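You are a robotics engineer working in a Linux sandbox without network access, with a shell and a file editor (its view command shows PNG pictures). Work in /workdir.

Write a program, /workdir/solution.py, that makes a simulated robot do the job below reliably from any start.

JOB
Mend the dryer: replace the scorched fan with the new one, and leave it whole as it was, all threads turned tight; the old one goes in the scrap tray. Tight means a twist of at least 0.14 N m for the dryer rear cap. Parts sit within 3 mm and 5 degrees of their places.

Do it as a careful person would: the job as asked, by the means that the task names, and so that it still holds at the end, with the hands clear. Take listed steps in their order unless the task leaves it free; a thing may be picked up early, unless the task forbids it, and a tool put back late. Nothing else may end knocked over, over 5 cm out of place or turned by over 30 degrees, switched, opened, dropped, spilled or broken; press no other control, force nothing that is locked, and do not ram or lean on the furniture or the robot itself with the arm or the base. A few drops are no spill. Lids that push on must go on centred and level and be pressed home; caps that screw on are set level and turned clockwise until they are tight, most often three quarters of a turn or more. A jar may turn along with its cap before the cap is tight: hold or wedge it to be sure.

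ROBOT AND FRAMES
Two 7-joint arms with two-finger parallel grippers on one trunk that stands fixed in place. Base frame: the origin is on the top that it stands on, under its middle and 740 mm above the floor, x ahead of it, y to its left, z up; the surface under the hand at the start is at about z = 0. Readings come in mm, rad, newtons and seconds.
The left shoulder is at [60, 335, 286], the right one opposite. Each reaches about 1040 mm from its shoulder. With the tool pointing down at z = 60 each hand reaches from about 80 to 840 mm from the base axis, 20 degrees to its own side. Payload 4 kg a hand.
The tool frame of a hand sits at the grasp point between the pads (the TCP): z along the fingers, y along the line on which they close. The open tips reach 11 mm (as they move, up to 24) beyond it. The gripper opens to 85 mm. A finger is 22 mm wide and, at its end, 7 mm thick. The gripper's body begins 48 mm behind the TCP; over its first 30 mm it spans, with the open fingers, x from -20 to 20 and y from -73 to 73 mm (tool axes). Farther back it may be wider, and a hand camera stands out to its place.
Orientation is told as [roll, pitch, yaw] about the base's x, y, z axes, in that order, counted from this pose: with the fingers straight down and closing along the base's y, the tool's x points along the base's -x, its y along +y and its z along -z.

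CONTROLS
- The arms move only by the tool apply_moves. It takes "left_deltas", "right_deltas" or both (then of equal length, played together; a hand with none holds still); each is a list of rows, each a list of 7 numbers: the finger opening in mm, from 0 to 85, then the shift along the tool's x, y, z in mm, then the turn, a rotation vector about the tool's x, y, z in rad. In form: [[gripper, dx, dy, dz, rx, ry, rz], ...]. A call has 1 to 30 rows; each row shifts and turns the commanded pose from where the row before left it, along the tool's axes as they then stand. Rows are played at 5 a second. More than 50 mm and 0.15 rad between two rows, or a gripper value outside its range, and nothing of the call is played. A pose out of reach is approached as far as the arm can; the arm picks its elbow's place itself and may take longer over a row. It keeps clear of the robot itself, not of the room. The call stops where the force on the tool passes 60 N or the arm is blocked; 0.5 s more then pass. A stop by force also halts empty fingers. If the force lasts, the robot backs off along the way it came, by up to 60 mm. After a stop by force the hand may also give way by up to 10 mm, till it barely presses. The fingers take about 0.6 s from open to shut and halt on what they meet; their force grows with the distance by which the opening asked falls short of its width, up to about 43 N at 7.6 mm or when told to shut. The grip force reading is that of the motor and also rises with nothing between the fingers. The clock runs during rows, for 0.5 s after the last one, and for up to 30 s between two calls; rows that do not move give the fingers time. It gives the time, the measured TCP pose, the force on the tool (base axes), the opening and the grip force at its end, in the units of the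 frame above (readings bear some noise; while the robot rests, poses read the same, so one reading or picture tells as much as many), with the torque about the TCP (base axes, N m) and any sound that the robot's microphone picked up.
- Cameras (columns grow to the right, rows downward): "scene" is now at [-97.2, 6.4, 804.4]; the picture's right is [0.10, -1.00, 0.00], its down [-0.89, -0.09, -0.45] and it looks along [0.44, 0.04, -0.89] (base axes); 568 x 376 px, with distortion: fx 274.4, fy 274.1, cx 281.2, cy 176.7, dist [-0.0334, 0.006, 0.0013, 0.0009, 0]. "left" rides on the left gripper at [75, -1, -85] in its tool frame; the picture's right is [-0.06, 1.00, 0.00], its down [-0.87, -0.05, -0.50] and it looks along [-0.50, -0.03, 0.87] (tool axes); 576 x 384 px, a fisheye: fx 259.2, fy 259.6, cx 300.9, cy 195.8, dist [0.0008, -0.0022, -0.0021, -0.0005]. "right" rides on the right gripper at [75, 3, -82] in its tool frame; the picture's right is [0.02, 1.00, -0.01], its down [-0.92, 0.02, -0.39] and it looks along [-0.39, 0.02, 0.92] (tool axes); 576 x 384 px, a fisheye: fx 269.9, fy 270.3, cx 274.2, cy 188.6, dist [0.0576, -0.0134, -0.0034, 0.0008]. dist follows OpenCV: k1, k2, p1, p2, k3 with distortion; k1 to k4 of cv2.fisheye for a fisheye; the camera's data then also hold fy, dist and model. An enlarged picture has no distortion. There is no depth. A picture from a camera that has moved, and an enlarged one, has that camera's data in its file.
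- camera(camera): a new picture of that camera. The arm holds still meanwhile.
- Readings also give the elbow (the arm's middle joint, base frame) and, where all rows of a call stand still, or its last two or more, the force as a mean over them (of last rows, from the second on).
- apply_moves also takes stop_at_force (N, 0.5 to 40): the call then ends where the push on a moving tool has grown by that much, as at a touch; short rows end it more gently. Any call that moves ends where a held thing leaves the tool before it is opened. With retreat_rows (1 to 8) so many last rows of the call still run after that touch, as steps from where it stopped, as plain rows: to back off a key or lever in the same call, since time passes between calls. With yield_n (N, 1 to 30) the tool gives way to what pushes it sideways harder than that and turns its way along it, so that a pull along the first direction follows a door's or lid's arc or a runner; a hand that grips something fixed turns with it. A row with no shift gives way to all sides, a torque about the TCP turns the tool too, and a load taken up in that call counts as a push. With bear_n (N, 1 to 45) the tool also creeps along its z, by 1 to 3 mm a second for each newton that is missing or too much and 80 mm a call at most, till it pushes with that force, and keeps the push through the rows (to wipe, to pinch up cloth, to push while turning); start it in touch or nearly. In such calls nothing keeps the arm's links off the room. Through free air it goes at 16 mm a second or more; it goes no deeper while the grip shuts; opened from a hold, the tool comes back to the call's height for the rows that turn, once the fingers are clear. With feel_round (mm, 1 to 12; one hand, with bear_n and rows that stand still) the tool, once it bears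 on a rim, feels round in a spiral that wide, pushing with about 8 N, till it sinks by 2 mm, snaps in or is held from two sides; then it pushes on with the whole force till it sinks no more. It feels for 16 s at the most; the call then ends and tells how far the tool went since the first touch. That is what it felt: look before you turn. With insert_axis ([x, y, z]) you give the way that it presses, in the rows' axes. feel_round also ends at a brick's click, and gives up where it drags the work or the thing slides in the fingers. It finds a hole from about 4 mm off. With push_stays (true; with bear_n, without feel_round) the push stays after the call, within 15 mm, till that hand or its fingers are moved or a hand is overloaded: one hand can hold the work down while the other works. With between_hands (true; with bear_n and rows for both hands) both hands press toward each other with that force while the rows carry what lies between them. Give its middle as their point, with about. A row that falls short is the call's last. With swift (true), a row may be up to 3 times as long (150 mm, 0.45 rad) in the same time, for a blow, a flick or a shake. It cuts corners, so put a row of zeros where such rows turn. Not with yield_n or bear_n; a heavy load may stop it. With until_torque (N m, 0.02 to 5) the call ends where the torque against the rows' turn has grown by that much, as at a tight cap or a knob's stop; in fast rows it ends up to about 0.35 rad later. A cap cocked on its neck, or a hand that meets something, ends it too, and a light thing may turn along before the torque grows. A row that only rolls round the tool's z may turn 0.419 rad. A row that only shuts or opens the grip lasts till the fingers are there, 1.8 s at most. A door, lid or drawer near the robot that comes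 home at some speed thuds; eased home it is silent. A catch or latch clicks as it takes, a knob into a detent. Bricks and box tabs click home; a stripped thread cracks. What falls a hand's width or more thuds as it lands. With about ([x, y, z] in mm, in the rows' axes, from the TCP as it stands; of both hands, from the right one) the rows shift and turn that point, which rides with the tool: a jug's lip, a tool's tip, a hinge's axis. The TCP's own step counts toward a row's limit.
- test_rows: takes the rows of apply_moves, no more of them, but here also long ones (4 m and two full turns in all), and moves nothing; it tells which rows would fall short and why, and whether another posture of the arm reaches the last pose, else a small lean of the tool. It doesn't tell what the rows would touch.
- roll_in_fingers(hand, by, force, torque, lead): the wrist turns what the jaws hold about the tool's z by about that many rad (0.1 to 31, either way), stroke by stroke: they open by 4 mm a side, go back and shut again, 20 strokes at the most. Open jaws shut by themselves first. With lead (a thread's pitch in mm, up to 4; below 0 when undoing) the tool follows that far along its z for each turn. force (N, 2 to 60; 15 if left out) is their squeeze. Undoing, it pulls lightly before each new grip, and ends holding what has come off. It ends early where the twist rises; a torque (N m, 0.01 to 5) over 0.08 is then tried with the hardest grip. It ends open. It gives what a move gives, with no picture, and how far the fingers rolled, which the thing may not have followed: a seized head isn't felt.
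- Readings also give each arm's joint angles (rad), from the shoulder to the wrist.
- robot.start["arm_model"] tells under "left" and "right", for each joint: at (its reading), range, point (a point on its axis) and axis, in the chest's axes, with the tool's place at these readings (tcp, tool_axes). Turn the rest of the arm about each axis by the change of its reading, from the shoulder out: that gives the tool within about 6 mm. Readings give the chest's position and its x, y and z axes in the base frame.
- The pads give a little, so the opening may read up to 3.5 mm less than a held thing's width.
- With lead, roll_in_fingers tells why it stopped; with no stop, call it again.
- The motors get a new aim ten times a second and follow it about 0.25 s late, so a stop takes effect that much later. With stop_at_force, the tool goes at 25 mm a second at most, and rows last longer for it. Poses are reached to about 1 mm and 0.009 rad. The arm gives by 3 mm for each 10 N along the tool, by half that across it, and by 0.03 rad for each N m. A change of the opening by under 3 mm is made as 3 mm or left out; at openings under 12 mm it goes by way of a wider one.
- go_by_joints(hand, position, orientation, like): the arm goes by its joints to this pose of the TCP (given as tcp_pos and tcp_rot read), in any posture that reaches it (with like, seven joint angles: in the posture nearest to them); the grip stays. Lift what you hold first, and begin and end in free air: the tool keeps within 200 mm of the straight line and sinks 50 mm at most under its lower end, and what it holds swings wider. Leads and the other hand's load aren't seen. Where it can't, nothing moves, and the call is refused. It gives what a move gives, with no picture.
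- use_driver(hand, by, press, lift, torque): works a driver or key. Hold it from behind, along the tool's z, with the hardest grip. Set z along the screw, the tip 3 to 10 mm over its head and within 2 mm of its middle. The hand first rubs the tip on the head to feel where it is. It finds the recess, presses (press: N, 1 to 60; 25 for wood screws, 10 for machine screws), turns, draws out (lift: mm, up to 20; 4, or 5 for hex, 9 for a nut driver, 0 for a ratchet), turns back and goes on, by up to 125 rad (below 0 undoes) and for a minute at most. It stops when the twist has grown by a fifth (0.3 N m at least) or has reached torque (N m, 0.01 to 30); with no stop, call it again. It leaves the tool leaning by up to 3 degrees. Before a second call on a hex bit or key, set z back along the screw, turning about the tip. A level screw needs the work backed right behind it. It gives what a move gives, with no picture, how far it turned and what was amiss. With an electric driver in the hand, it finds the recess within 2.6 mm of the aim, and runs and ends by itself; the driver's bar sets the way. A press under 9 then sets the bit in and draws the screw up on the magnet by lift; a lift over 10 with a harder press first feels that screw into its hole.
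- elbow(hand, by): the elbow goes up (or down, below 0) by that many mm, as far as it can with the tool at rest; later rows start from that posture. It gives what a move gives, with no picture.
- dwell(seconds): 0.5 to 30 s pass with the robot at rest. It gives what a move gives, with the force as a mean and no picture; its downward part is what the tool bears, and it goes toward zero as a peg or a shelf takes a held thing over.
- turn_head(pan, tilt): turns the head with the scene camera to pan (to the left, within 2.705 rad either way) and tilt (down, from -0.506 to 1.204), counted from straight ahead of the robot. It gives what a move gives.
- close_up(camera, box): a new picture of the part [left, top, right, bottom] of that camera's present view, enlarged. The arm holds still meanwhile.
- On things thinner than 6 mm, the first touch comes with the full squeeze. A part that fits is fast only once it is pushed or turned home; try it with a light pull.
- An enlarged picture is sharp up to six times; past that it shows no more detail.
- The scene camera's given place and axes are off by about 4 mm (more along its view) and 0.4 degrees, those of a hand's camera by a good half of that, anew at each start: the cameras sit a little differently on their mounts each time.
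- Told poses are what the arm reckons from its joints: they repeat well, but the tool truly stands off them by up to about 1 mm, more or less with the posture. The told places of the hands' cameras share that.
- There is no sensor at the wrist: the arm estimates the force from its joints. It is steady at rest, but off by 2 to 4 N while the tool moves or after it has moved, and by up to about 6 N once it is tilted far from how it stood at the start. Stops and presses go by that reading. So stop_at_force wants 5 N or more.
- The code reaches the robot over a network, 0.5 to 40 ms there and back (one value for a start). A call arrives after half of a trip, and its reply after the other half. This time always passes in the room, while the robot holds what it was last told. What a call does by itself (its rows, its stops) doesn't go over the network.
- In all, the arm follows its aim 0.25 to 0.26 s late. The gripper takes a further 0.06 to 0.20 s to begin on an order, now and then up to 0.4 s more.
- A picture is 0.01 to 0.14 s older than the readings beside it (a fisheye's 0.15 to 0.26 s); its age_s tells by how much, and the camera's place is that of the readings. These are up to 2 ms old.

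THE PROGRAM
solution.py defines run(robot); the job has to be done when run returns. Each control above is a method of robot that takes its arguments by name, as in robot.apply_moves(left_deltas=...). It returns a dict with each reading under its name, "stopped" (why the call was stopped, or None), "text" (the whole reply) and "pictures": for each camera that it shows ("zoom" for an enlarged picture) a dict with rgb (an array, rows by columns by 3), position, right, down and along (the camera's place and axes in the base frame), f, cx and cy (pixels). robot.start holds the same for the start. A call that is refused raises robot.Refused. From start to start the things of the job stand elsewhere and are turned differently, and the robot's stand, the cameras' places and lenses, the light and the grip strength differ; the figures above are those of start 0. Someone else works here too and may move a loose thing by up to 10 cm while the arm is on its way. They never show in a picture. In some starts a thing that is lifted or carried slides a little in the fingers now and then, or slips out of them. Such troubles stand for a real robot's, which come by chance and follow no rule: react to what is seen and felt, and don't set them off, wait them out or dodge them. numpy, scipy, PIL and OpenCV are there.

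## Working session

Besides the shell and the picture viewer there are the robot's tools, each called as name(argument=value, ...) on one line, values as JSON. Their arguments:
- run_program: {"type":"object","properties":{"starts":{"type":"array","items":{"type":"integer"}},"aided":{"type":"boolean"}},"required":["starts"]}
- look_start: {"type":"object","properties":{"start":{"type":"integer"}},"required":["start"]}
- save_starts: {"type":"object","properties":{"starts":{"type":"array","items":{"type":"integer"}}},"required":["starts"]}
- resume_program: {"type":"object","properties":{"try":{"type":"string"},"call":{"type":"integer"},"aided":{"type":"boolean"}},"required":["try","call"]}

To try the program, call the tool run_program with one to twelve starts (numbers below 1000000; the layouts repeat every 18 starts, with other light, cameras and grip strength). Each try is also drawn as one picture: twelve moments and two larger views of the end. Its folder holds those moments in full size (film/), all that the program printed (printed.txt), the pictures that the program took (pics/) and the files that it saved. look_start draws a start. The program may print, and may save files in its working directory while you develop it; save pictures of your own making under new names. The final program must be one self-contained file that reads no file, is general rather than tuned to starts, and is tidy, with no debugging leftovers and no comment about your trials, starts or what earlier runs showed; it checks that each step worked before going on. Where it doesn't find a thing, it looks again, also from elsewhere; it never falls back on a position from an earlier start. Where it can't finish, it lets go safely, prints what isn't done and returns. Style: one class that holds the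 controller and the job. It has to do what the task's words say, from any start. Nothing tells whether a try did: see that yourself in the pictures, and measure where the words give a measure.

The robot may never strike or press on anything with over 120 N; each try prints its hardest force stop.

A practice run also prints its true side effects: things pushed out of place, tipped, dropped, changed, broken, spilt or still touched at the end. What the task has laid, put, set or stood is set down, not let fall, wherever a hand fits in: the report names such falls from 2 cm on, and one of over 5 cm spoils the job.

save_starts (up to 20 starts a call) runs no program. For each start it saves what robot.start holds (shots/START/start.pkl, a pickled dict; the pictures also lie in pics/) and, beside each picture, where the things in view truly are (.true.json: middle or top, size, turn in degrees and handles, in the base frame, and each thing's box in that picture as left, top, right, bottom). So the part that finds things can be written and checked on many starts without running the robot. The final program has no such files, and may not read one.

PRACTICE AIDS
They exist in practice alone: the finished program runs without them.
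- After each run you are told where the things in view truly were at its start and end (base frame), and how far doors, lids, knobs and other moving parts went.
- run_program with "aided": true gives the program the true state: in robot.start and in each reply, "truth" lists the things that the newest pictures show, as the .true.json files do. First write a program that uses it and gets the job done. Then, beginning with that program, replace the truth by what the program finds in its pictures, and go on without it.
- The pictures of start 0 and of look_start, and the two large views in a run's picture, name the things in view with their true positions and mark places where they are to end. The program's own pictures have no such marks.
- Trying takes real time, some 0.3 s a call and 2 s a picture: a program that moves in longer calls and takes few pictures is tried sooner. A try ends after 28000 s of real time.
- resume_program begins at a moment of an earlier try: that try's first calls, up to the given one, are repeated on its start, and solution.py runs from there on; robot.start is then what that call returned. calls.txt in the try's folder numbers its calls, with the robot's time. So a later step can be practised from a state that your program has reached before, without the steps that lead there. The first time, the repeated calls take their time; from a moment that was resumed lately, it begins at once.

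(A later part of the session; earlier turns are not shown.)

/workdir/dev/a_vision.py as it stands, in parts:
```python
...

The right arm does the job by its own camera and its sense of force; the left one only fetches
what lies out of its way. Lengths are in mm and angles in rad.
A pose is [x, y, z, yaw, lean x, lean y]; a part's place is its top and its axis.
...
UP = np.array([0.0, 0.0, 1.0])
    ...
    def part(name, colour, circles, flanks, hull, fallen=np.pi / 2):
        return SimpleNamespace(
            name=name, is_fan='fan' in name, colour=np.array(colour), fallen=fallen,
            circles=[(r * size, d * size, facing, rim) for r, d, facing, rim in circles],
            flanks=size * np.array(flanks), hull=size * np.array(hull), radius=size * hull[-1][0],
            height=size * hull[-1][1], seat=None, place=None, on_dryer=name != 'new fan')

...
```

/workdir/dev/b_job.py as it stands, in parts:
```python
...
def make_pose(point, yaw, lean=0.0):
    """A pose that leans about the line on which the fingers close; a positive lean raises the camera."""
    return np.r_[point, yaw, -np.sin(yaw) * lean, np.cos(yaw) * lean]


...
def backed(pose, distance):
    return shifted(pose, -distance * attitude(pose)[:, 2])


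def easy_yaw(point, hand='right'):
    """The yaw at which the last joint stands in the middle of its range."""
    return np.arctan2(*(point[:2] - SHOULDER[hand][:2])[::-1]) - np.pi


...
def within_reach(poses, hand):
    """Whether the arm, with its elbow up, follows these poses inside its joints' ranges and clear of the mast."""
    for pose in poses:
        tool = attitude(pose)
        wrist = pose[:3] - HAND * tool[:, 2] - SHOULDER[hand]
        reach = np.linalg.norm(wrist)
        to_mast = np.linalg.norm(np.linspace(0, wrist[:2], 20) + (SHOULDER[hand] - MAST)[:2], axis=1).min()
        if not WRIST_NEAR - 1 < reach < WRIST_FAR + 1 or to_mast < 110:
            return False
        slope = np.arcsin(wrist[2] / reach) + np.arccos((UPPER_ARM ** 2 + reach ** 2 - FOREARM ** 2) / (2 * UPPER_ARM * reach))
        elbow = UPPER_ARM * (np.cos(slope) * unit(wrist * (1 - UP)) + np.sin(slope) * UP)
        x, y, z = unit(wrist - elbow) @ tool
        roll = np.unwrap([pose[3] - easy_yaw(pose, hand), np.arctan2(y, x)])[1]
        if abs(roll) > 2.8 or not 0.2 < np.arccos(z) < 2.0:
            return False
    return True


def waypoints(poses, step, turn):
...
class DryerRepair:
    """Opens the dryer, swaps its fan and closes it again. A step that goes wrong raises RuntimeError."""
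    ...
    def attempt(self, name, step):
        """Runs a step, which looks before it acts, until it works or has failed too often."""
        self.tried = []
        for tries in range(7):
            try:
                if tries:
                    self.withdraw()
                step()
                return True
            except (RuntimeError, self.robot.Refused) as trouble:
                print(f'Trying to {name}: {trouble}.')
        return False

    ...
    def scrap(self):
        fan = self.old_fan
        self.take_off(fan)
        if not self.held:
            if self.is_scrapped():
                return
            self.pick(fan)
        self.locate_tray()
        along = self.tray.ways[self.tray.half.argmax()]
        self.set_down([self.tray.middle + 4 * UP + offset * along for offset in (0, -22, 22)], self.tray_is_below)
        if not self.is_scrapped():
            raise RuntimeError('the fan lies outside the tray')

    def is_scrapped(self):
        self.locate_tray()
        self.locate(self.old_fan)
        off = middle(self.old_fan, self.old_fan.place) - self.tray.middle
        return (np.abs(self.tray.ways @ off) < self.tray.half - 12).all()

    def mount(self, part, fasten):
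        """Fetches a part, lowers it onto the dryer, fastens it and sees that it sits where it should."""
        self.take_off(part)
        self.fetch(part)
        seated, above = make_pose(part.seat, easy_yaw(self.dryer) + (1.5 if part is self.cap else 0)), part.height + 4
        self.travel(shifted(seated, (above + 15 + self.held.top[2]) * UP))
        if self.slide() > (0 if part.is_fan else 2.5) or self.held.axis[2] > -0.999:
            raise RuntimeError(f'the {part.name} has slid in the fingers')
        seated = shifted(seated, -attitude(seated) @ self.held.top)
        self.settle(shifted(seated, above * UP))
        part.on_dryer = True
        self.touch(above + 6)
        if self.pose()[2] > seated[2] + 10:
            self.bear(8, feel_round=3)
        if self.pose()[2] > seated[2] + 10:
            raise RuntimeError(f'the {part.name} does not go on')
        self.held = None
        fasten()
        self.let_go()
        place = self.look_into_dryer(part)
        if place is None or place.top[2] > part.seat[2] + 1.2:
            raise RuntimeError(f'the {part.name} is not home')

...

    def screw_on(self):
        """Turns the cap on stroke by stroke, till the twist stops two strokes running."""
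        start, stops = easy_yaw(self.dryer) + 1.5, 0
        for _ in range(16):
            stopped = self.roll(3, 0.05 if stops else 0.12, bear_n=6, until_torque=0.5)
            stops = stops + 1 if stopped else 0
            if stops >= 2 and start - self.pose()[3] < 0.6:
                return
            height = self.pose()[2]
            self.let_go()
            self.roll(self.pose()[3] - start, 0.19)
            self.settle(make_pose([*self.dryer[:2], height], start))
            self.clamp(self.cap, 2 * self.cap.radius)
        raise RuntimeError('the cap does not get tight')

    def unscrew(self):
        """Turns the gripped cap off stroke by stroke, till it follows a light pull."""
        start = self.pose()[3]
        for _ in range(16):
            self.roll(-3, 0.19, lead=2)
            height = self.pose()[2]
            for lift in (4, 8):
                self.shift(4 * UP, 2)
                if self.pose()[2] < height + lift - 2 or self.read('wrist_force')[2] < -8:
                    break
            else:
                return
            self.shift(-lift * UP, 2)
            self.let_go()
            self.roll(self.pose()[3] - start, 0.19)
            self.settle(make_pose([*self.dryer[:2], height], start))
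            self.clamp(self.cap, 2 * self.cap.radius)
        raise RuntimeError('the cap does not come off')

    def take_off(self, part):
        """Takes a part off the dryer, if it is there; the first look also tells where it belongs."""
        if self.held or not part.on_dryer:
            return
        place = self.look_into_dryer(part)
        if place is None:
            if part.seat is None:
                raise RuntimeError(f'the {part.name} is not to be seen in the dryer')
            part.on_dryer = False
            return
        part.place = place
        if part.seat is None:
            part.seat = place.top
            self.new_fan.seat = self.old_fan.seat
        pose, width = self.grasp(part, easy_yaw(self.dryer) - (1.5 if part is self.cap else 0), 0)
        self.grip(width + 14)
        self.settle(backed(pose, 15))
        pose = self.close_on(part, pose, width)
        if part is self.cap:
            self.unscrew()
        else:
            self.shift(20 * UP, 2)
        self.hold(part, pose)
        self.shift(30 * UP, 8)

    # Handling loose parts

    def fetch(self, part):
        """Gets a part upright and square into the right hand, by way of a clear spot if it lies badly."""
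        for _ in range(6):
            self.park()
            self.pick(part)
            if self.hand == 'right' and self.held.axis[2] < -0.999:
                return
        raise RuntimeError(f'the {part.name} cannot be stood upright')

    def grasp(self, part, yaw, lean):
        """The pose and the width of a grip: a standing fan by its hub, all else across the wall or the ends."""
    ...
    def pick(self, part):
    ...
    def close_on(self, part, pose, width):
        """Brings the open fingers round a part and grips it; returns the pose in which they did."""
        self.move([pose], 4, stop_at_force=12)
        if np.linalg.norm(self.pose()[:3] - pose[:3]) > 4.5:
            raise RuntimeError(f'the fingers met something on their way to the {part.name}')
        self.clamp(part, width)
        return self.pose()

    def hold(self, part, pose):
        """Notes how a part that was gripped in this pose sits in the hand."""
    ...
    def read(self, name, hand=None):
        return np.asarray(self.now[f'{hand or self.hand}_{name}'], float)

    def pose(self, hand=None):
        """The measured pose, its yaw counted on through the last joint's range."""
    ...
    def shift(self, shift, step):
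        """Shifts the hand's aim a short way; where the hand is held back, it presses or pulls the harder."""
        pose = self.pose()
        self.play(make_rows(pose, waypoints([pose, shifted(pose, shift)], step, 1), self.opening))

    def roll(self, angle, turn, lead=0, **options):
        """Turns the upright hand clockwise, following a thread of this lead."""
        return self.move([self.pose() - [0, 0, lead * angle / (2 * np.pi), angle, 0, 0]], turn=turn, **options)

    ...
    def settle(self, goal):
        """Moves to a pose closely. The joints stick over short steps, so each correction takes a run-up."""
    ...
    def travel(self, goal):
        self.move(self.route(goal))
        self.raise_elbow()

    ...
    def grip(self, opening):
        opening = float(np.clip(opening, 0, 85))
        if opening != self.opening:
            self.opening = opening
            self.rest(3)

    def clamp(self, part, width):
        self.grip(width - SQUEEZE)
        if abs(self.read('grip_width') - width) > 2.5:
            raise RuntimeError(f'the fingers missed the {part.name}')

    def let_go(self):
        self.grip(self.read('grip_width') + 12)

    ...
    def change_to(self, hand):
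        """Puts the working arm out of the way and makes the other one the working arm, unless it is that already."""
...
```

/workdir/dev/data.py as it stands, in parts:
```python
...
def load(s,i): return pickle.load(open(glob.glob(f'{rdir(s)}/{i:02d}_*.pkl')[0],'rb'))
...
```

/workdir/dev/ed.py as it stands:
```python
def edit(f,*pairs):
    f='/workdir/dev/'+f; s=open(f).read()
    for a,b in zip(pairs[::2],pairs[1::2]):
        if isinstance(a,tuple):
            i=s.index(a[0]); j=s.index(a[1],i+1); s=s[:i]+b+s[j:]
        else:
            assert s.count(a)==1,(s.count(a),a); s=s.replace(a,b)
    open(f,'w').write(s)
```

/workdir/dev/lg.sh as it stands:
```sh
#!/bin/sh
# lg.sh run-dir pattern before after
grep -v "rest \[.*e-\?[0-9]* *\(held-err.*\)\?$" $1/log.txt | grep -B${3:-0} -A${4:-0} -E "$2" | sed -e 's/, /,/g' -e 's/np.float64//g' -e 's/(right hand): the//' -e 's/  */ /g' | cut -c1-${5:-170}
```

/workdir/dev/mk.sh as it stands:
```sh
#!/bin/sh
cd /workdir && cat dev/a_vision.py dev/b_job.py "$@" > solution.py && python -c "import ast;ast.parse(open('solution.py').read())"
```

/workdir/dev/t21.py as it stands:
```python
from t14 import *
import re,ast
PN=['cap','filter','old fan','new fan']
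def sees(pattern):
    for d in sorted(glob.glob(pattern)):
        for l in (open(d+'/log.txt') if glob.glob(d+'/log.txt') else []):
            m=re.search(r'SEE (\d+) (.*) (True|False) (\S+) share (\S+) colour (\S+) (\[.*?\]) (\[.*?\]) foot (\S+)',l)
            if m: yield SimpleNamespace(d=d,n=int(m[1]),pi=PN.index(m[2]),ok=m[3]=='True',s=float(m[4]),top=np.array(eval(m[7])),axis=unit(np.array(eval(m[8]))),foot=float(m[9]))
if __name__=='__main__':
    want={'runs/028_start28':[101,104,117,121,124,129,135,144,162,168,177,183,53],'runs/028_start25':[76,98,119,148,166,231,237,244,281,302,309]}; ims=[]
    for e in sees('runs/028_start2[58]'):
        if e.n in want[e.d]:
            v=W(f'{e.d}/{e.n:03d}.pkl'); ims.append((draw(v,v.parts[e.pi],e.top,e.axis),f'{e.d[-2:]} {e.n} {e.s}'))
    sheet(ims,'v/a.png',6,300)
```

```bash
cd /workdir && sed -n '/attempt put the scorched/,$p' runs/033_start47/log.txt | sed -e 's/, /,/g' -e 's/  */ /g' | cut -c1-150 | head -24; grep -h "take_off/shift.*pop" runs/03[0-3]*/log.txt | sed -e 's/.*F \[/[/' -e 's/q .*//' | awk '{print $8}' | sort -n | tr '\n' ' '; dev/lg.sh runs/033_start54 "not home" 9 0 170; grep "SEE.*filter.*foot 1" runs/033_start54/log.txt | cut -c1-150; dev/lg.sh runs/033_start56 "has slid" 2 0 200;  dev/lg.sh runs/033_start55 "has slid" 3 0 200
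```

```text
 > attempt put the scorched fan in the tray
 > scrap
 > take_off old fan
 210 scrap/take_off/look_into_dryer/travel [282.1,233.7,236.7] F [0.0,-0.9,-0.4] Tz 0.04 g 62.7 0.1 q [-0.2,1.4,0.1] e24 
 211 scrap/take_off/look_into_dryer/grip/rest [282.1,233.7,236.7] F [0.2,-1.0,-0.6] Tz 0.01 g 85.1 0.1 q [-0.2,1.4,0.1] e24 
 212 scrap/take_off/look_into_dryer/zoom/rest [282.1,233.7,236.8] F [0.3,-0.9,-0.5] Tz 0.02 g 85.1 0.1 q [-0.2,1.4,0.1] e24 
 SEE 27 old fan True 0.94 share 0.90 colour True [283.6,234.2,183.4] [0.0,0.0,1.0] foot 162.4 ERR [0.6,-0.8,-1.1] tilt 0/0
 213 scrap/take_off/grip/rest [282.1,233.7,236.8] F [0.2,-1.0,-0.5] Tz 0.02 g 28.3 0.1 q [-0.2,1.4,0.1] e24 
 214 scrap/take_off/settle [283.3,234.4,212.6] F [0.3,-0.9,0.9] Tz 0.01 g 28.3 0.0 q [-0.2,1.4,0.1] e25 
 215 scrap/take_off/settle [283.3,234.1,213.0] F [0.6,-0.5,1.1] Tz -0.08 g 28.3 0.0 q [-0.2,1.4,0.1] e25 
 216 scrap/take_off/close_on [284.2,233.6,199.4] F [0.5,-0.1,2.6] Tz 0.0 g 28.3 0.0 q [-0.2,1.4,0.1] e25 {'stop_at_force': 12} 
 218 take_off/close_on/clamp/grip/rest [283.4,233.9,200.0] F [-0.8,1.3,2.5] Tz -0.03 g 14.3 44.0 q [-0.2,1.4,0.1] e25 
 220 scrap/take_off/shift [283.4,234.0,200.1] F [2.2,9.3,-22.0] Tz 0.0 g 14.3 43.8 q [-0.2,1.4,0.1] e25 
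 > slide
 221 take_off/hold/slide/zoom/rest [283.4,234.0,200.1] F [2.1,9.2,-21.5] Tz 0.0 g 14.3 43.7 q [-0.2,1.4,0.1] e24 held-err [-0.8,0.7,1.1]
 < slide (0.0,[0.4,0.0,16.6],[-0.005,-0.0,-1.0],'fit',[1.7,0.0,15.3],[-0.005,-0.0,-1.0],np.float64(0.78),28) 0.2s
 223 scrap/take_off/shift [283.3,234.6,200.9] F [-0.4,0.1,0.4] Tz -0.07 g 14.0 43.8 q [-0.2,1.5,0.1] e25 STOP row 4 (right hand): the arm was blocked;
 TROUBLE stopped in row 4 (right hand): the arm was blocked; the commanded pose is now the measured one
 225 withdraw [283.7,235.6,201.7] F [-0.6,-0.3,0.3] Tz 0.05 g 14.0 43.9 q [-0.2,1.6,0.1] e19 STOP row 6 (right hand): the arm was blocked; the command
 228 withdraw [283.8,236.1,202.1] F [-1.2,-2.4,-1.8] Tz 0.04 g 13.7 43.9 q [-0.2,1.7,0.1] e16 STOP row 6 (right hand): the arm was blocked; the comman
 230 withdraw [283.6,235.9,202.2] F [-0.2,-2.1,-1.3] Tz 0.03 g 13.7 43.5 q [-0.1,1.7,0.1] e14 STOP row 6 (right hand): the arm was blocked; the comman
 232 withdraw [283.8,236.0,202.3] F [-0.6,-2.3,-0.8] Tz -0.05 g 13.7 43.4 q [-0.1,1.7,0.1] e12 STOP row 6 (right hand): the arm was blocked; the comma
 234 withdraw [283.6,235.9,202.5] F [-0.2,-1.5,-2.1] Tz 0.05 g 13.7 44.1 q [-0.1,1.7,0.1] e11 STOP row 6 (right hand): the arm was blocked; the comman
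 236 withdraw [283.6,236.0,202.7] F [0.8,-1.2,-1.5] Tz 0.04 g 13.7 43.6 q [-0.1,1.7,0.1] e10 STOP row 6 (right hand): the arm was blocked; the command
35.2 35.8 37.1 37.4 37.5 37.5 37.8 39.1 39.7 40.6 41.2 41.4 42.1 42.4 42.5 42.6 42.7 42.8 43.0 43.1 43.1 43.2 43.4 43.6 43.9 44.0 45.6 45.9 46.8 47.9 48.8 48.8 50.3  > slide
 < slide (0.0,[0.7,0.0,0.1],[0.002,-0.0,-1.0],'fit',[0.2,0.2,-0.2],[0.002,0.0,-1.0],(0.75),51) 0.1s
 369 mount/settle [190.7,159.2,214.8] F [0.2,-0.8,0.0] Tz 0.19 g 46.7 42.8 q [-0.1,1.2,0.1] e18 held-err [1.0,0.6,0.7]
 370 mount/settle [189.7,159.1,214.9] F [1.7,0.1,-0.3] Tz 0.13 g 46.7 42.1 q [-0.1,1.2,0.1] e18 held-err [0.8,-0.2,0.6]
 374 mount/touch [189.7,159.5,182.6] F [1.0,0.2,2.1] Tz 0.17 g 46.7 43.2 q [-0.1,1.1,0.1] e18 {'stop_at_force': 6} STOP row 19 force on the tool changed by as much as hel
 376 mount/touch [189.8,159.4,182.6] F [0.8,0.1,1.7] Tz 0.12 g 46.7 43.0 q [-0.1,1.1,0.1] e18 {'stop_at_force': 6} STOP row 4 force on the tool changed by as much as held
 379 mount/bear/rest [190.0,159.7,182.5] F [0.1,-2.8,12.5] Tz 0.15 g 46.7 42.9 q [-0.1,1.1,0.1] e17 {'bear_n': 12} 
 382 mount/look_into_dryer/travel [190.2,159.7,223.4] F [0.9,0.7,-1.7] Tz 0.15 g 58.9 0.1 q [-0.1,1.2,0.1] e15 
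 SEE 52 filter True 0.94 share 0.87 colour True [190.2,159.7,183.0] [0.0,0.0,1.0] foot 154.1 ERR [0.2,0.7,0.5] tilt 0/0
 TROUBLE the filter is not home
   SEE 23 filter True 0.93 share 0.82 colour True [190.2, 159.7, 181.8] [0.0, 0.0, 1.0] foot 152.8 ERR [0.2, -0.3, -0.7] tilt 0/0
    SEE 49 filter True 0.97 share 0.90 colour True [313.2, -106.9, 30.5] [0.0, 0.0, 1.0] foot 1.6 ERR [1.2, 0.1, 2.1] tilt 0/0
   SEE 52 filter True 0.94 share 0.87 colour True [190.2, 159.7, 183.0] [0.0, 0.0, 1.0] foot 154.1 ERR [0.2, 0.7, 0.5] tilt 0/0
    SEE 53 filter True 0.97 share 0.91 colour True [190.2, 159.7, 182.9] [0.0, 0.0, 1.0] foot 153.9 ERR [0.2, 0.7, 0.4] tilt 0/0
   SEE 62 filter True 0.91 share 0.80 colour True [190.2, 159.7, 181.7] [0.0, 0.0, 1.0] foot 152.7 ERR [0.2, -0.3, -0.8] tilt 0/0
 > slide
 < slide (4.7,[0.6,-0.0,-17.5],[0.002,-0.0,-1.0],'fit',[0.4,0.2,-17.2],[0.002,-0.0,-1.0],(0.87),65) 0.2s
 TROUBLE the cap has slid in the fingers
--
 > slide
 < slide (7.0,[-1.3,-0.0,-5.7],[0.004,-0.0,-1.0],'fit',[-0.9,0.1,-6.2],[0.005,-0.002,-1.0],(0.88),72) 0.2s
 TROUBLE the cap has slid in the fingers
 421 mount/travel [196.7,113.9,232.4] F [-0.2,-1.2,2.3] Tz -0.01 g 47.5 36.8 q [0.2,1.2,-0.1] e-47 held-err [-0.1,0.7,7.0]
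 > slide
 < slide (8.3,[0.5,-0.0,-8.9],[0.001,0.0,-1.0],'fit',[0.7,-0.1,-8.5],[0.001,0.0,-1.0],(0.74),60) 0.5s
 TROUBLE the filter has slid in the fingers
```

```bash
cd /workdir && grep -n "21[6-9]\.\|22[0-1]\." runs/033_start47/calls.txt | cut -c1-120 | head -8; cat > dev/p18.py <<'EOF'

def run(robot):
    j = DryerRepair.__new__(DryerRepair); j.robot, j.now, j.heard, j.hand, j.opening, j.held = robot, robot.start, '', 'right', 0.0, None
    for i in range(30):
        step = 0.15 * j.read('wrist_force') * (1 - UP) + 2 * UP
        try: j.shift(step, 1)
        except RuntimeError as e: print(e); break
        print(2 * i + 2, j.pose().round(2)[[2, 4, 5]], j.read('wrist_force'), j.read('torque'), j.read('grip_width'), j.heard)
        if j.heard or j.read('wrist_force')[2] < -56: break
EOF
dev/mk.sh dev/p18.py
```

```text
147:147 216.4 s apply_moves
148:148 217.9 s apply_moves
149:149 220.5 s apply_moves
150:150 221.2 s apply_moves
151:151 221.2 s close_up
```

resume_program(try="033_start47", call=148)

```text
start 47: the program ran to its end; ended at 237 s after 17 calls; force stops 0; side effects: mend fan old is still touched; picture: runs/034_start47/film.png
truly, at the start (base frame, mm): new fan middle [222.0, 340.0, 1.0], turned 43.0 degrees; dryer rear cap middle [283.0, 235.0, 174.0], turned 101.0 degrees; scrap tray top [274.0, -81.0, -5.0], turned -78.0 degrees; scrap tray middle [274.0, -81.0, 5.0], turned -78.0 degrees; dryer repair leaflet middle [494.0, 451.0, 120.0], turned -80.0 degrees
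truly, at the end (base frame, mm): dryer filter middle [426.0, -137.0, 7.0], turned -119.0 degrees; new fan middle [222.0, 340.0, 1.0], turned 43.0 degrees; dryer rear cap middle [498.0, -49.0, 13.0], turned 116.0 degrees; scorched fan middle [283.0, 235.0, 174.0], turned -85.0 degrees; scrap tray top [274.0, -81.0, -5.0], turned -78.0 degrees; dryer repair leaflet middle [494.0, 451.0, 120.0], turned -80.0 degrees; scrap tray middle [274.0, -81.0, 5.0], turned -78.0 degrees
2 [ 2.002e+02 -1.000e-02 -0.000e+00] [-0.1  1.6 -1.3] [-0.06  0.14 -0.02] 14.3 
4 [ 2.002e+02 -1.000e-02  0.000e+00] [ 0.7  1.6 -7. ] [-0.05  0.12 -0.01] 14.3 
6 [ 2.002e+02 -1.000e-02  0.000e+00] [ -0.9  -2.  -12.3] [-0.06  0.17  0.  ] 14.3 
8 [ 2.002e+02 -1.000e-02  0.000e+00] [  0.6   1.1 -16. ] [-0.04  0.17 -0.01] 14.3 
10 [ 2.002e+02 -1.000e-02  0.000e+00] [ -0.5  -0.8 -18.2] [-0.06  0.12  0.  ] 14.3 
12 [ 2.002e+02 -1.000e-02  0.000e+00] [  0.9   2.6 -20.2] [-0.02  0.11  0.01] 14.3 
14 [ 2.002e+02 -2.000e-02  0.000e+00] [  0.1   0.6 -20. ] [-0.03  0.18  0.04] 14.3 
16 [ 2.003e+02 -2.000e-02  0.000e+00] [  0.    1.5 -20.3] [-0.02  0.18  0.03] 14.3 
18 [ 2.003e+02 -2.000e-02  1.000e-02] [  0.4   2.8 -20.5] [0.   0.18 0.04] 14.3 
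20 [ 2.004e+02 -2.000e-02  1.000e-02] [  0.6   3.5 -20.8] [0.01 0.17 0.04] 14.0 
22 [ 2.001e+02 -3.000e-02  1.000e-02] [ -0.6   1.8 -19.4] [-0.05  0.2   0.05] 14.0 
24 [ 2.002e+02 -3.000e-02  1.000e-02] [ -0.6   2.2 -19.7] [-0.05  0.21  0.05] 14.0 
26 [ 2.002e+02 -3.000e-02  1.000e-02] [  1.2   1.6 -19.5] [-0.05  0.2   0.05] 14.0 
28 [ 2.003e+02 -4.000e-02  1.000e-02] [  2.4   2.5 -19.9] [-0.03  0.19  0.04] 14.0 
30 [ 2.003e+02 -4.000e-02  1.000e-02] [  2.6   3.1 -19.4] [-0.01  0.19  0.05] 14.0 
32 [ 2.004e+02 -4.000e-02  1.000e-02] [ -0.1   1.9 -18.7] [-0.04  0.22  0.04] 14.0 
stopped in row 3 (right hand): the arm was blocked; the commanded pose is now the measured one
```

```bash
cd /workdir && cat > /tmp/e.py <<'EOF'
from ed import edit
edit('b_job.py',
'''        if not self.held:
            if self.is_scrapped():
                return
            self.pick(fan)
''', '''        if not self.held and self.is_scrapped():
            return
        if not self.held or self.hand == 'left':
            self.fetch(fan)
''',
('        pose, width = self.grasp(part, easy_yaw(self.dryer) - (1.5', '    # Handling loose parts'), '''        for hand in ('right', 'left'):  # Stretched out, the right arm may be too weak to pull off a fan.
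            pose, width = self.grasp(part, easy_yaw(self.dryer, hand) - (1.5 if part is self.cap else 0), 0)
            self.change_to(hand)
            self.travel(backed(pose, 35))
            self.grip(width + 14)
            self.settle(backed(pose, 15))
            pose = self.close_on(part, pose, width)
            if self.unscrew() if part is self.cap else self.pull():
                self.hold(part, pose)
                self.shift(30 * UP, 8)
                return
        raise RuntimeError(f'the {part.name} does not come off')

    def pull(self):
        """Pulls upwards, and gives way again unless what is gripped comes along."""
        height = self.pose()[2]
        self.shift(26 * UP, 2)
        if self.pose()[2] > height + 18:
            return True
        self.shift(-26 * UP, 4)
        return False

''',
'''        """Turns the gripped cap off stroke by stroke, till it follows a light pull."""''',
'''        """Turns the gripped cap off stroke by stroke; returns whether it came to follow a light pull."""''',
'''            else:
                return
            self.shift(-lift''', '''            else:
                return True
            self.shift(-lift''',
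'''        raise RuntimeError('the cap does not come off')
''', '''        return False
''',
'''"""Gets a part upright and square into the right hand, by way of a clear spot if it lies badly."""''',
'''"""Gets a part into the right hand, upright unless it is scrap, by way of a clear spot if it lies badly."""''',
'''            if self.hand == 'right' and self.held.axis[2] < -0.999:''',
'''            if self.hand == 'right' and (part is self.old_fan or self.held.axis[2] < -0.999):''',
'''place.top[2] > part.seat[2] + 1.2:''', '''place.top[2] > part.seat[2] + 1.8:''',
'''            self.settle(make_pose([*self.dryer[:2], height], start))
            self.clamp(self.cap, 2 * self.cap.radius)
        raise RuntimeError('the cap does not get tight')''', '''            self.settle(make_pose([*self.dryer[:2], height], start))
            self.clamp(self.cap, 2 * self.cap.radius)
        raise RuntimeError('the cap does not get tight')''')
edit('a_vision.py', '''the left one only fetches
what lies out of its way. Lengths''', '''the left one steps in
where it lacks the room or the strength. Lengths''')
EOF
PYTHONPATH=dev python /tmp/e.py && dev/mk.sh dev/c_debug.py && cat > dev/t27.py <<'EOF'
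from t21 import *
import sys
D={0:[],1:[],3:[]}
for d in sorted(sum([glob.glob(p) for p in sys.argv[1:]],[])):
    seat={}
    for e in sees(d):
        if e.foot>100 and e.ok:
            if e.pi in seat and e.pi!=2: D[e.pi].append(round(float(e.top[2]-seat[e.pi]),1))
            else: seat.setdefault(e.pi,e.top[2])
            if e.pi==2: seat.setdefault(3,e.top[2])
for k in D: print(PN[k],*sorted(D[k]))
EOF
python dev/t27.py 'runs/02[57]_*' 'runs/03[0-3]*'
```

```text
cap -2.1 -1.9 -1.9 -1.9 -1.8 -1.7 -1.7 -1.7 -1.5 -1.5 -1.4 -1.1 -1.0 -1.0 -1.0 -0.9 -0.8 -0.6 -0.6 -0.6 -0.6 -0.3 -0.3 -0.3 -0.2 -0.2 -0.2 -0.1 0.0 0.0 0.0 0.0 0.0 0.1 0.1 0.2 0.5 0.9
filter -2.0 -1.6 -1.1 -1.1 -1.0 -1.0 -0.6 -0.5 -0.5 -0.5 -0.4 -0.4 -0.3 -0.3 -0.3 -0.3 -0.3 -0.2 -0.2 -0.2 -0.1 -0.1 0.0 0.0 0.0 0.0 0.0 0.1 0.1 0.1 0.1 0.2 0.4 0.4 0.5 0.6 0.8 0.8 1.1 1.1 1.1 1.2
new fan -0.5 -0.4 -0.3 -0.3 -0.3 -0.3 -0.3 -0.3 -0.2 -0.1 -0.1 0.0 0.0 0.0 0.0 0.0 0.0 0.1 0.1 0.1 0.1 0.1 0.1 0.2 0.2 0.2 0.2 0.3 0.3 0.3 0.3 0.4 0.4 0.4 0.4 0.5 0.5 0.5 0.5 0.6 0.6 0.7 0.8 1.4
```

run_program(starts=[47,59], aided=true)

```text
start 47: the program ran to its end; ended at 661 s after 459 calls; force stops 0; side effects: none; picture: runs/035_start47/film.png
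truly, at the start (base frame, mm): new fan middle [222.0, 340.0, 1.0], turned 43.0 degrees; dryer rear cap middle [283.0, 235.0, 174.0], turned 101.0 degrees; scrap tray top [274.0, -81.0, -5.0], turned -78.0 degrees; scrap tray middle [274.0, -81.0, 5.0], turned -78.0 degrees; dryer repair leaflet middle [494.0, 451.0, 120.0], turned -80.0 degrees
truly, at the end (base frame, mm): new fan middle [283.0, 235.0, 174.0], turned 35.0 degrees; dryer rear cap middle [283.0, 235.0, 173.0], turned -33.0 degrees; scorched fan middle [275.0, -82.0, 5.0], turned -80.0 degrees; scrap tray top [274.0, -81.0, -5.0], turned -78.0 degrees; scrap tray middle [274.0, -81.0, 5.0], turned -78.0 degrees; comb nozzle box middle [620.0, -168.0, 16.0], turned -64.0 degrees
Trying to put the scorched fan in the tray: the old fan is no longer there.
Trying to put back the filter: the filter has slid in the fingers.
The dryer is mended.

start 59: the program ran to its end; ended at 551 s after 377 calls; force stops 0; side effects: none; picture: runs/035_start59/film.png
truly, at the start (base frame, mm): new fan middle [209.0, 254.0, 8.0], turned -76.0 degrees; dryer rear cap middle [286.0, 139.0, 162.0], turned -52.0 degrees; scrap tray top [195.0, -137.0, 2.0], turned -87.0 degrees; dryer repair leaflet middle [496.0, 461.0, 133.0], turned -107.0 degrees; comb nozzle box middle [440.0, -361.0, 45.0], turned -157.0 degrees
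truly, at the end (base frame, mm): new fan middle [286.0, 139.0, 160.0], turned -90.0 degrees; dryer rear cap middle [286.0, 139.0, 160.0], turned 39.0 degrees; scorched fan middle [195.0, -136.0, 11.0], turned -126.0 degrees; scrap tray top [195.0, -137.0, 2.0], turned -87.0 degrees; scrap tray middle [195.0, -137.0, 12.0], turned -87.0 degrees; comb nozzle box middle [440.0, -361.0, 45.0], turned -157.0 degrees
The dryer is mended.
```

```bash
cd /workdir && dev/lg.sh runs/035_start47 "pull" 0 0 150 | grep -v "^--"; cat runs/03[0-5]*/log.txt | grep -o "HEARD [a-z, ]*" | sed 's/ held.*//; s/ *$//' | sort | uniq -c; for d in runs/03[1-5]*; do [ -f $d/log.txt ] && echo -n "${d:14}:" && grep "screw_on/roll.*until_torque" $d/log.txt | sed -e 's/.*Tz \([-0-9.]*\) .*/\1/' | tr '\n' ' ' && echo -n "| "; done
```

```text
 182 lay_aside/take_off/pull/shift [284.2,234.0,213.3] F [0.8,-0.6,-1.0] Tz -0.08 g 51.2 42.8 q [-0.2,1.4,0.1] e23 
 221 scrap/take_off/pull/shift [283.7,234.9,200.2] F [3.5,8.7,-20.9] Tz 0.1 g 14.0 43.8 q [-0.2,1.4,0.1] e21 
 224 scrap/take_off/pull/shift [283.5,234.5,200.4] F [-0.4,-1.3,4.4] Tz 0.08 g 14.0 44.1 q [-0.2,1.3,0.1] e21 
 253 L:scrap/take_off/pull/shift [283.7,234.0,224.4] F [1.8,0.2,-0.5] Tz 0.15 g 14.0 44.2 q [-0.0,1.0,0.0] e2 HEARD pop 
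     35 HEARD pop
     32 HEARD snap
     40 HEARD thud
      2 HEARD thud, thud
30:0.07 -0.02 0.0 0.04 0.06 -0.11 -0.16 | 31:-0.03 0.07 -0.02 0.09 0.05 -0.15 -0.29 | 34:-0.2 -0.15 -0.17 -0.2 -0.26 -0.11 -0.14 -0.06 | 35:-0.01 -0.02 0.08 0.05 -0.03 -0.03 -0.16 0.12 | 36:0.08 0.03 0.06 0.02 -0.09 0.0 -0.04 0.01 | 37:0.02 -0.05 0.02 0.11 0.09 0.06 0.08 -0.14 -0.11 | 37:| 38:0.12 -0.03 0.0 -0.06 -0.06 -0.09 -0.14 | 39:0.03 0.11 0.04 0.07 -0.03 0.04 -0.21 | 40:-0.09 -0.08 -0.11 -0.03 -0.09 -0.16 0.03 -0.2 -0.18 | 41:0.19 0.05 -0.03 -0.04 0.05 0.05 0.06 -0.26 0.15 | 42:0.0 0.0 0.17 -0.02 -0.06 -0.01 0.09 -0.14 0.01 | 43:| 44:| 45:0.04 -0.03 0.1 0.0 0.08 0.12 0.21 | 46:0.12 0.22 0.1 0.04 0.19 0.16 0.05 -0.08 | 47:| 48:0.06 0.08 0.08 -0.03 0.2 0.09 0.0 | 49:0.13 0.06 0.1 -0.03 -0.03 -0.05 -0.01 | 50:0.22 0.22 0.11 0.08 0.14 0.12 -0.08 -0.04 | 51:0.08 0.11 0.14 0.03 0.03 -0.03 0.03 | 52:0.0 -0.13 -0.01 -0.1 0.0 -0.06 -0.17 -0.03 | 53:0.12 0.09 0.07 0.06 -0.04 0.08 0.09 0.0 | 54:0.22 0.2 0.14 0.2 0.19 0.13 0.08 -0.05 | 55:-0.01 0.14 -0.02 0.18 0.25 0.08 0.18 0.02 -0.16 | 56:0.07 -0.01 -0.02 0.1 0.07 -0.12 0.14 | 57:0.18 0.18 0.24 0.0 0.06 0.17 0.11 | 58:0.04 -0.06 0.08 0.03 0.07 0.02 0.28 -0.12 0.08 | 47:0.04 0.04 0.08 0.08 0.11 0.09 0.06 | 59:0.01 0.08 0.04 0.04 0.07 0.08 0.01 0.15 0.09 | 
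```

```bash
cd /workdir && python - <<'EOF'
import pickle,glob
f=sorted(glob.glob('runs/035_start59/[0-9]*.pkl'))
for g in f[-4:]:
    for t in pickle.load(open(g,'rb'))['truth']:
        if 'cap' in t['name']: print(g[-7:],t)
EOF
sed -n '/> screw_on/,/attempt make/p' runs/035_start59/log.txt | grep "roll.*until\|clamp" | sed -e 's/, /,/g' -e 's/  */ /g' -e "s/{.*}//" | cut -c1-170; grep -n "" runs/035_start59/calls.txt | tail -16 | head -8
```

```text
058.pkl {'name': 'dryer rear cap', 'centre': [286.0, 139.0, 160.0], 'size': [55.0, 55.0, 40.0], 'yaw': 39.0, 'tilt': 0, 'foot_top_z': [139.0, 180.0]}
059.pkl {'name': 'dryer rear cap', 'centre': [286.0, 139.0, 160.0], 'size': [55.0, 55.0, 40.0], 'yaw': 39.0, 'tilt': 0, 'foot_top_z': [139.0, 180.0]}
060.pkl {'name': 'dryer rear cap', 'centre': [286.0, 139.0, 160.0], 'size': [55.0, 55.0, 40.0], 'yaw': 39.0, 'tilt': 0, 'foot_top_z': [139.0, 180.0]}
061.pkl {'name': 'dryer rear cap', 'centre': [286.0, 139.0, 160.0], 'size': [55.0, 55.0, 40.0], 'yaw': 39.0, 'tilt': 0, 'foot_top_z': [139.0, 180.0]}
 426 mount/screw_on/roll [285.8,139.1,175.1] F [1.1,-1.9,6.7] Tz 0.01 g 54.7 39.5 q [-0.2,1.1,-1.4] e35  
 435 mount/screw_on/clamp/grip/rest [285.7,139.3,175.5] F [0.0,-1.2,3.5] Tz 0.15 g 55.2 39.5 q [0.3,1.1,1.2] e-78 
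 441 mount/screw_on/roll [285.8,139.1,174.7] F [-2.4,-2.7,6.0] Tz 0.08 g 55.2 39.4 q [-0.2,1.1,-1.4] e31  
 450 mount/screw_on/clamp/grip/rest [285.7,139.0,174.7] F [-2.1,-1.5,1.6] Tz 0.02 g 55.2 39.9 q [0.4,1.1,1.2] e-85 
 456 mount/screw_on/roll [285.7,139.4,173.7] F [-1.8,-3.2,7.1] Tz 0.04 g 55.2 39.6 q [-0.1,1.1,-1.4] e24  
 463 mount/screw_on/clamp/grip/rest [285.4,139.4,174.6] F [-1.2,-2.6,5.1] Tz 0.01 g 54.7 39.2 q [0.4,1.1,1.2] e-91 
 469 mount/screw_on/roll [286.0,139.2,174.0] F [-1.2,-1.0,4.9] Tz 0.04 g 54.7 39.7 q [-0.1,1.1,-1.4] e20  
 483 mount/screw_on/clamp/grip/rest [285.4,139.3,174.4] F [0.0,-2.7,3.5] Tz 0.0 g 55.2 39.6 q [0.4,1.1,1.2] e-95 
 489 mount/screw_on/roll [285.7,139.3,173.2] F [-1.8,-2.0,6.4] Tz 0.07 g 55.2 39.6 q [-0.1,1.1,-1.4] e17  
 498 mount/screw_on/clamp/grip/rest [285.5,139.2,173.3] F [0.0,-1.0,2.7] Tz 0.15 g 54.7 40.0 q [0.4,1.1,1.2] e-98 
 504 mount/screw_on/roll [285.9,139.3,172.3] F [-1.8,-3.2,5.0] Tz 0.08 g 54.7 40.4 q [-0.1,1.1,-1.4] e16  
 511 mount/screw_on/clamp/grip/rest [285.4,139.3,172.1] F [-1.0,-0.8,1.8] Tz 0.04 g 55.2 39.5 q [0.4,1.2,1.2] e-100 
 517 mount/screw_on/roll [286.0,139.0,170.9] F [0.6,-4.0,2.8] Tz 0.01 g 54.7 39.4 q [-0.1,1.1,-1.4] e13  
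 525 mount/screw_on/clamp/grip/rest [285.7,139.0,171.8] F [0.8,0.6,1.5] Tz 0.01 g 55.2 39.8 q [0.4,1.2,1.2] e-102 
 529 mount/screw_on/roll [285.5,139.1,171.3] F [-2.4,-1.8,4.0] Tz 0.15 g 55.2 40.0 q [0.2,1.1,-0.2] e-40  STOP row 14 (right hand): the torque grew by the amount asked; t
 535 mount/screw_on/clamp/grip/rest [285.2,139.5,172.2] F [-2.3,-1.0,2.7] Tz 0.09 g 55.2 40.1 q [0.4,1.2,1.2] e-102 
 536 mount/screw_on/roll [284.8,139.7,172.1] F [-2.2,0.0,1.2] Tz 0.09 g 55.2 40.1 q [0.4,1.1,1.1] e-101  STOP row 2 (right hand): the torque grew by the amount asked; the
362:362 535.9 s apply_moves
363:363 537.2 s apply_moves
364:364 541.9 s apply_moves
365:365 543.3 s apply_moves
366:366 544.0 s apply_moves
367:367 544.0 s close_up
368:368 544.2 s test_rows
369:369 547.8 s apply_moves
```

```bash
cd /workdir && cat > dev/p19.py <<'EOF'

def run(robot):
    j = DryerRepair.__new__(DryerRepair); j.robot, j.now, j.heard, j.hand, j.opening, j.held = robot, robot.start, '', 'right', 40.0, None
    for i in range(7):
        t = [t['yaw'] for t in robot.camera(camera='right')['truth'] if 'cap' in t['name']]
        print(round(float(j.pose()[3]), 3), j.read('torque')[2], t, j.heard)
        j.roll(0.015, 0.015)
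EOF
dev/mk.sh dev/p19.py
```

```text
(no output)
```

resume_program(try="035_start59", call=362, aided=true)

```text
start 59: the program ran to its end; ended at 543 s after 14 calls; force stops 0; side effects: mend cap is still touched; picture: runs/036_start59/film.png
truly, at the start (base frame, mm): new fan middle [209.0, 254.0, 8.0], turned -76.0 degrees; dryer rear cap middle [286.0, 139.0, 162.0], turned -52.0 degrees; scrap tray top [195.0, -137.0, 2.0], turned -87.0 degrees; dryer repair leaflet middle [496.0, 461.0, 133.0], turned -107.0 degrees; comb nozzle box middle [440.0, -361.0, 45.0], turned -157.0 degrees
truly, at the end (base frame, mm): new fan middle [286.0, 139.0, 160.0], turned -90.0 degrees; dryer rear cap middle [286.0, 139.0, 159.0], turned 38.0 degrees; scorched fan middle [195.0, -136.0, 11.0], turned -126.0 degrees; scrap tray top [195.0, -137.0, 2.0], turned -87.0 degrees; scrap tray middle [195.0, -137.0, 12.0], turned -87.0 degrees; dryer repair leaflet middle [496.0, 461.0, 133.0], turned -107.0 degrees
-0.527 0.09 [39.0] 
-0.531 0.39 [39.0] 
-0.55 0.46 [38.0] 
-0.551 0.77 [38.0] 
-0.558 1.09 [38.0] 
-0.571 1.08 [38.0] 
-0.583 1.21 [38.0]
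```

```bash
cd /workdir && cat > /tmp/e.py <<'EOF'
from ed import edit
edit('b_job.py',
('    def screw_on(', '    def take_off('), '''    def screw_on(self):
        """Turns the cap on stroke by stroke, till the twist stops two strokes running."""
        start, stops = easy_yaw(self.dryer) + 1.5, 0
        for stroke in range(16):
            stopped = self.roll(3, 0.05 if stops else 0.12, bear_n=6, until_torque=0.5)
            if stopped and not stroke:
                raise RuntimeError('the cap jams at the start of its thread')
            stops = stops + 1 if stopped else 0
            if stops >= 2 and start - self.pose()[3] < 0.6:
                return
            self.regrip_cap(start, self.pose()[2])
        raise RuntimeError('the cap does not get tight')

    def unscrew(self):
        """Turns the gripped cap off stroke by stroke; returns whether it came to follow a light pull."""
        start = self.pose()[3]
        for _ in range(16):
            self.roll(-3, 0.19, lead=2)
            height = self.pose()[2]
            for lift in (4, 8):
                self.shift(4 * UP, 2)
                if self.pose()[2] < height + lift - 2 or self.read('wrist_force')[2] < -8:
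                    break
            else:
                return True
            self.shift(-lift * UP, 2)
            self.regrip_cap(start, height)
        return False

    def regrip_cap(self, yaw, height):
        self.let_go()
        self.roll(self.pose()[3] - yaw, 0.19)
        self.settle(make_pose([*self.dryer[:2], height], yaw))
        self.clamp(self.cap, 2 * self.cap.radius)

''', 'for tries in range(7):', 'for tries in range(9):')
EOF
PYTHONPATH=dev python /tmp/e.py && dev/mk.sh && awk 'length>120 {print FILENAME":"FNR": "$0}' dev/a_vision.py dev/b_job.py | sed 's#dev/##'; python -m pyflakes solution.py 2>&1 | head -3
```

```text
a_vision.py:113:         ridge = cv2.Canny(np.int16(slope.real * 1e4), np.int16(slope.imag * 1e4), floor * 1e4, floor * 1.6e4, L2gradient=True)
a_vision.py:134:         seen.append((facing * (height + depth) > 0.25 * away * (not is_rim)) | is_rim & (away * np.cos(angles.T) > radius))
a_vision.py:139:             points.append(tops[:, None] - depths * axes[:, None] + radius * (near * cos + sign * side * np.sqrt(1 - cos ** 2)))
a_vision.py:205:     fan = [(2.55, 0, 1, False), (6.7, 0, 1, False), (19.8, 18.6, 1, False)] + [(r, 19.4, -1, False) for r in (2.7, 6.7, 19.8)]
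a_vision.py:355:         return np.r_[np.ravel(gaps) / 0.25, guess[3:6] / 2.5, guess[6:] / 4, 0 if height is None else (guess[2] - height) / 0.2]
a_vision.py:378:             return SimpleNamespace(middle=np.r_[middle, table], half=np.array(sides) / 2, ways=level(np.radians([turn, turn + 90])))
b_job.py:48:         slope = np.arcsin(wrist[2] / reach) + np.arccos((UPPER_ARM ** 2 + reach ** 2 - FOREARM ** 2) / (2 * UPPER_ARM * reach))
b_job.py:95:     return np.linspace([*first, radius], [*last, radius], 2 + int(np.linalg.norm(np.subtract(last, first)) / (radius / 2 + 4)))
b_job.py:392:         merit = np.minimum(room, 80) + 0.5 * np.minimum(elbow_room, 180) - 0.5 * np.abs(reach - np.clip(reach, 340, 520))
b_job.py:443:         return make_view(picture, pose[:3], attitude(pose), self.read('grip_width', hand), self.trim * (hand == 'right'))
b_job.py:475:         """Finds the cap's top by sight from all round and by touch, and with it the camera's trim and the parts' size."""
b_job.py:485:             seeds = (ray + lattice(range(-8, 9), range(-8, 9), [0]).reshape(-1, 1, 3)) / np.arange(0.86, 1.2, 0.02)[:, None]
b_job.py:486:             place = fit(model, [view], view.origin + seeds.reshape(-1, 3), UP, [*(0.5 * view.axes.T[:2]), 0.01 * ray], slack=0.5, tries=1)
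b_job.py:547:                     if any(np.linalg.norm(place.top - other.top) < 15 and place.axis @ other.axis > 0.9 for other in known):
b_job.py:592:             corners = self.tray.middle + 23 * UP + np.array([(1, 1), (1, -1), (-1, -1), (-1, 1)]) * self.tray.half @ self.tray.ways
b_job.py:617:         if np.abs(goal - start)[:2].max() < 6 and (np.abs(goal - start)[3:].max() < 0.1 or min(start[2], goal[2]) > self.high - 45):
b_job.py:620:         ways = [[raised(pose, height, self.hand) for pose in np.linspace(start, goal, count)] for height in (self.high, LOOKOUT)]
b_job.py:634:             way += [stand_off(pose), eased(backed(pose, 100), hand), *np.linspace(gate, raised(gate, self.high, hand), 5)]
b_job.py:649:                     repeats = sum((np.abs(option.poses[0] - pose) < [15, 15, 15, 0.3, 0.2, 0.2]).all() for pose in self.tried)
python3.13: No module named pyflakes
```

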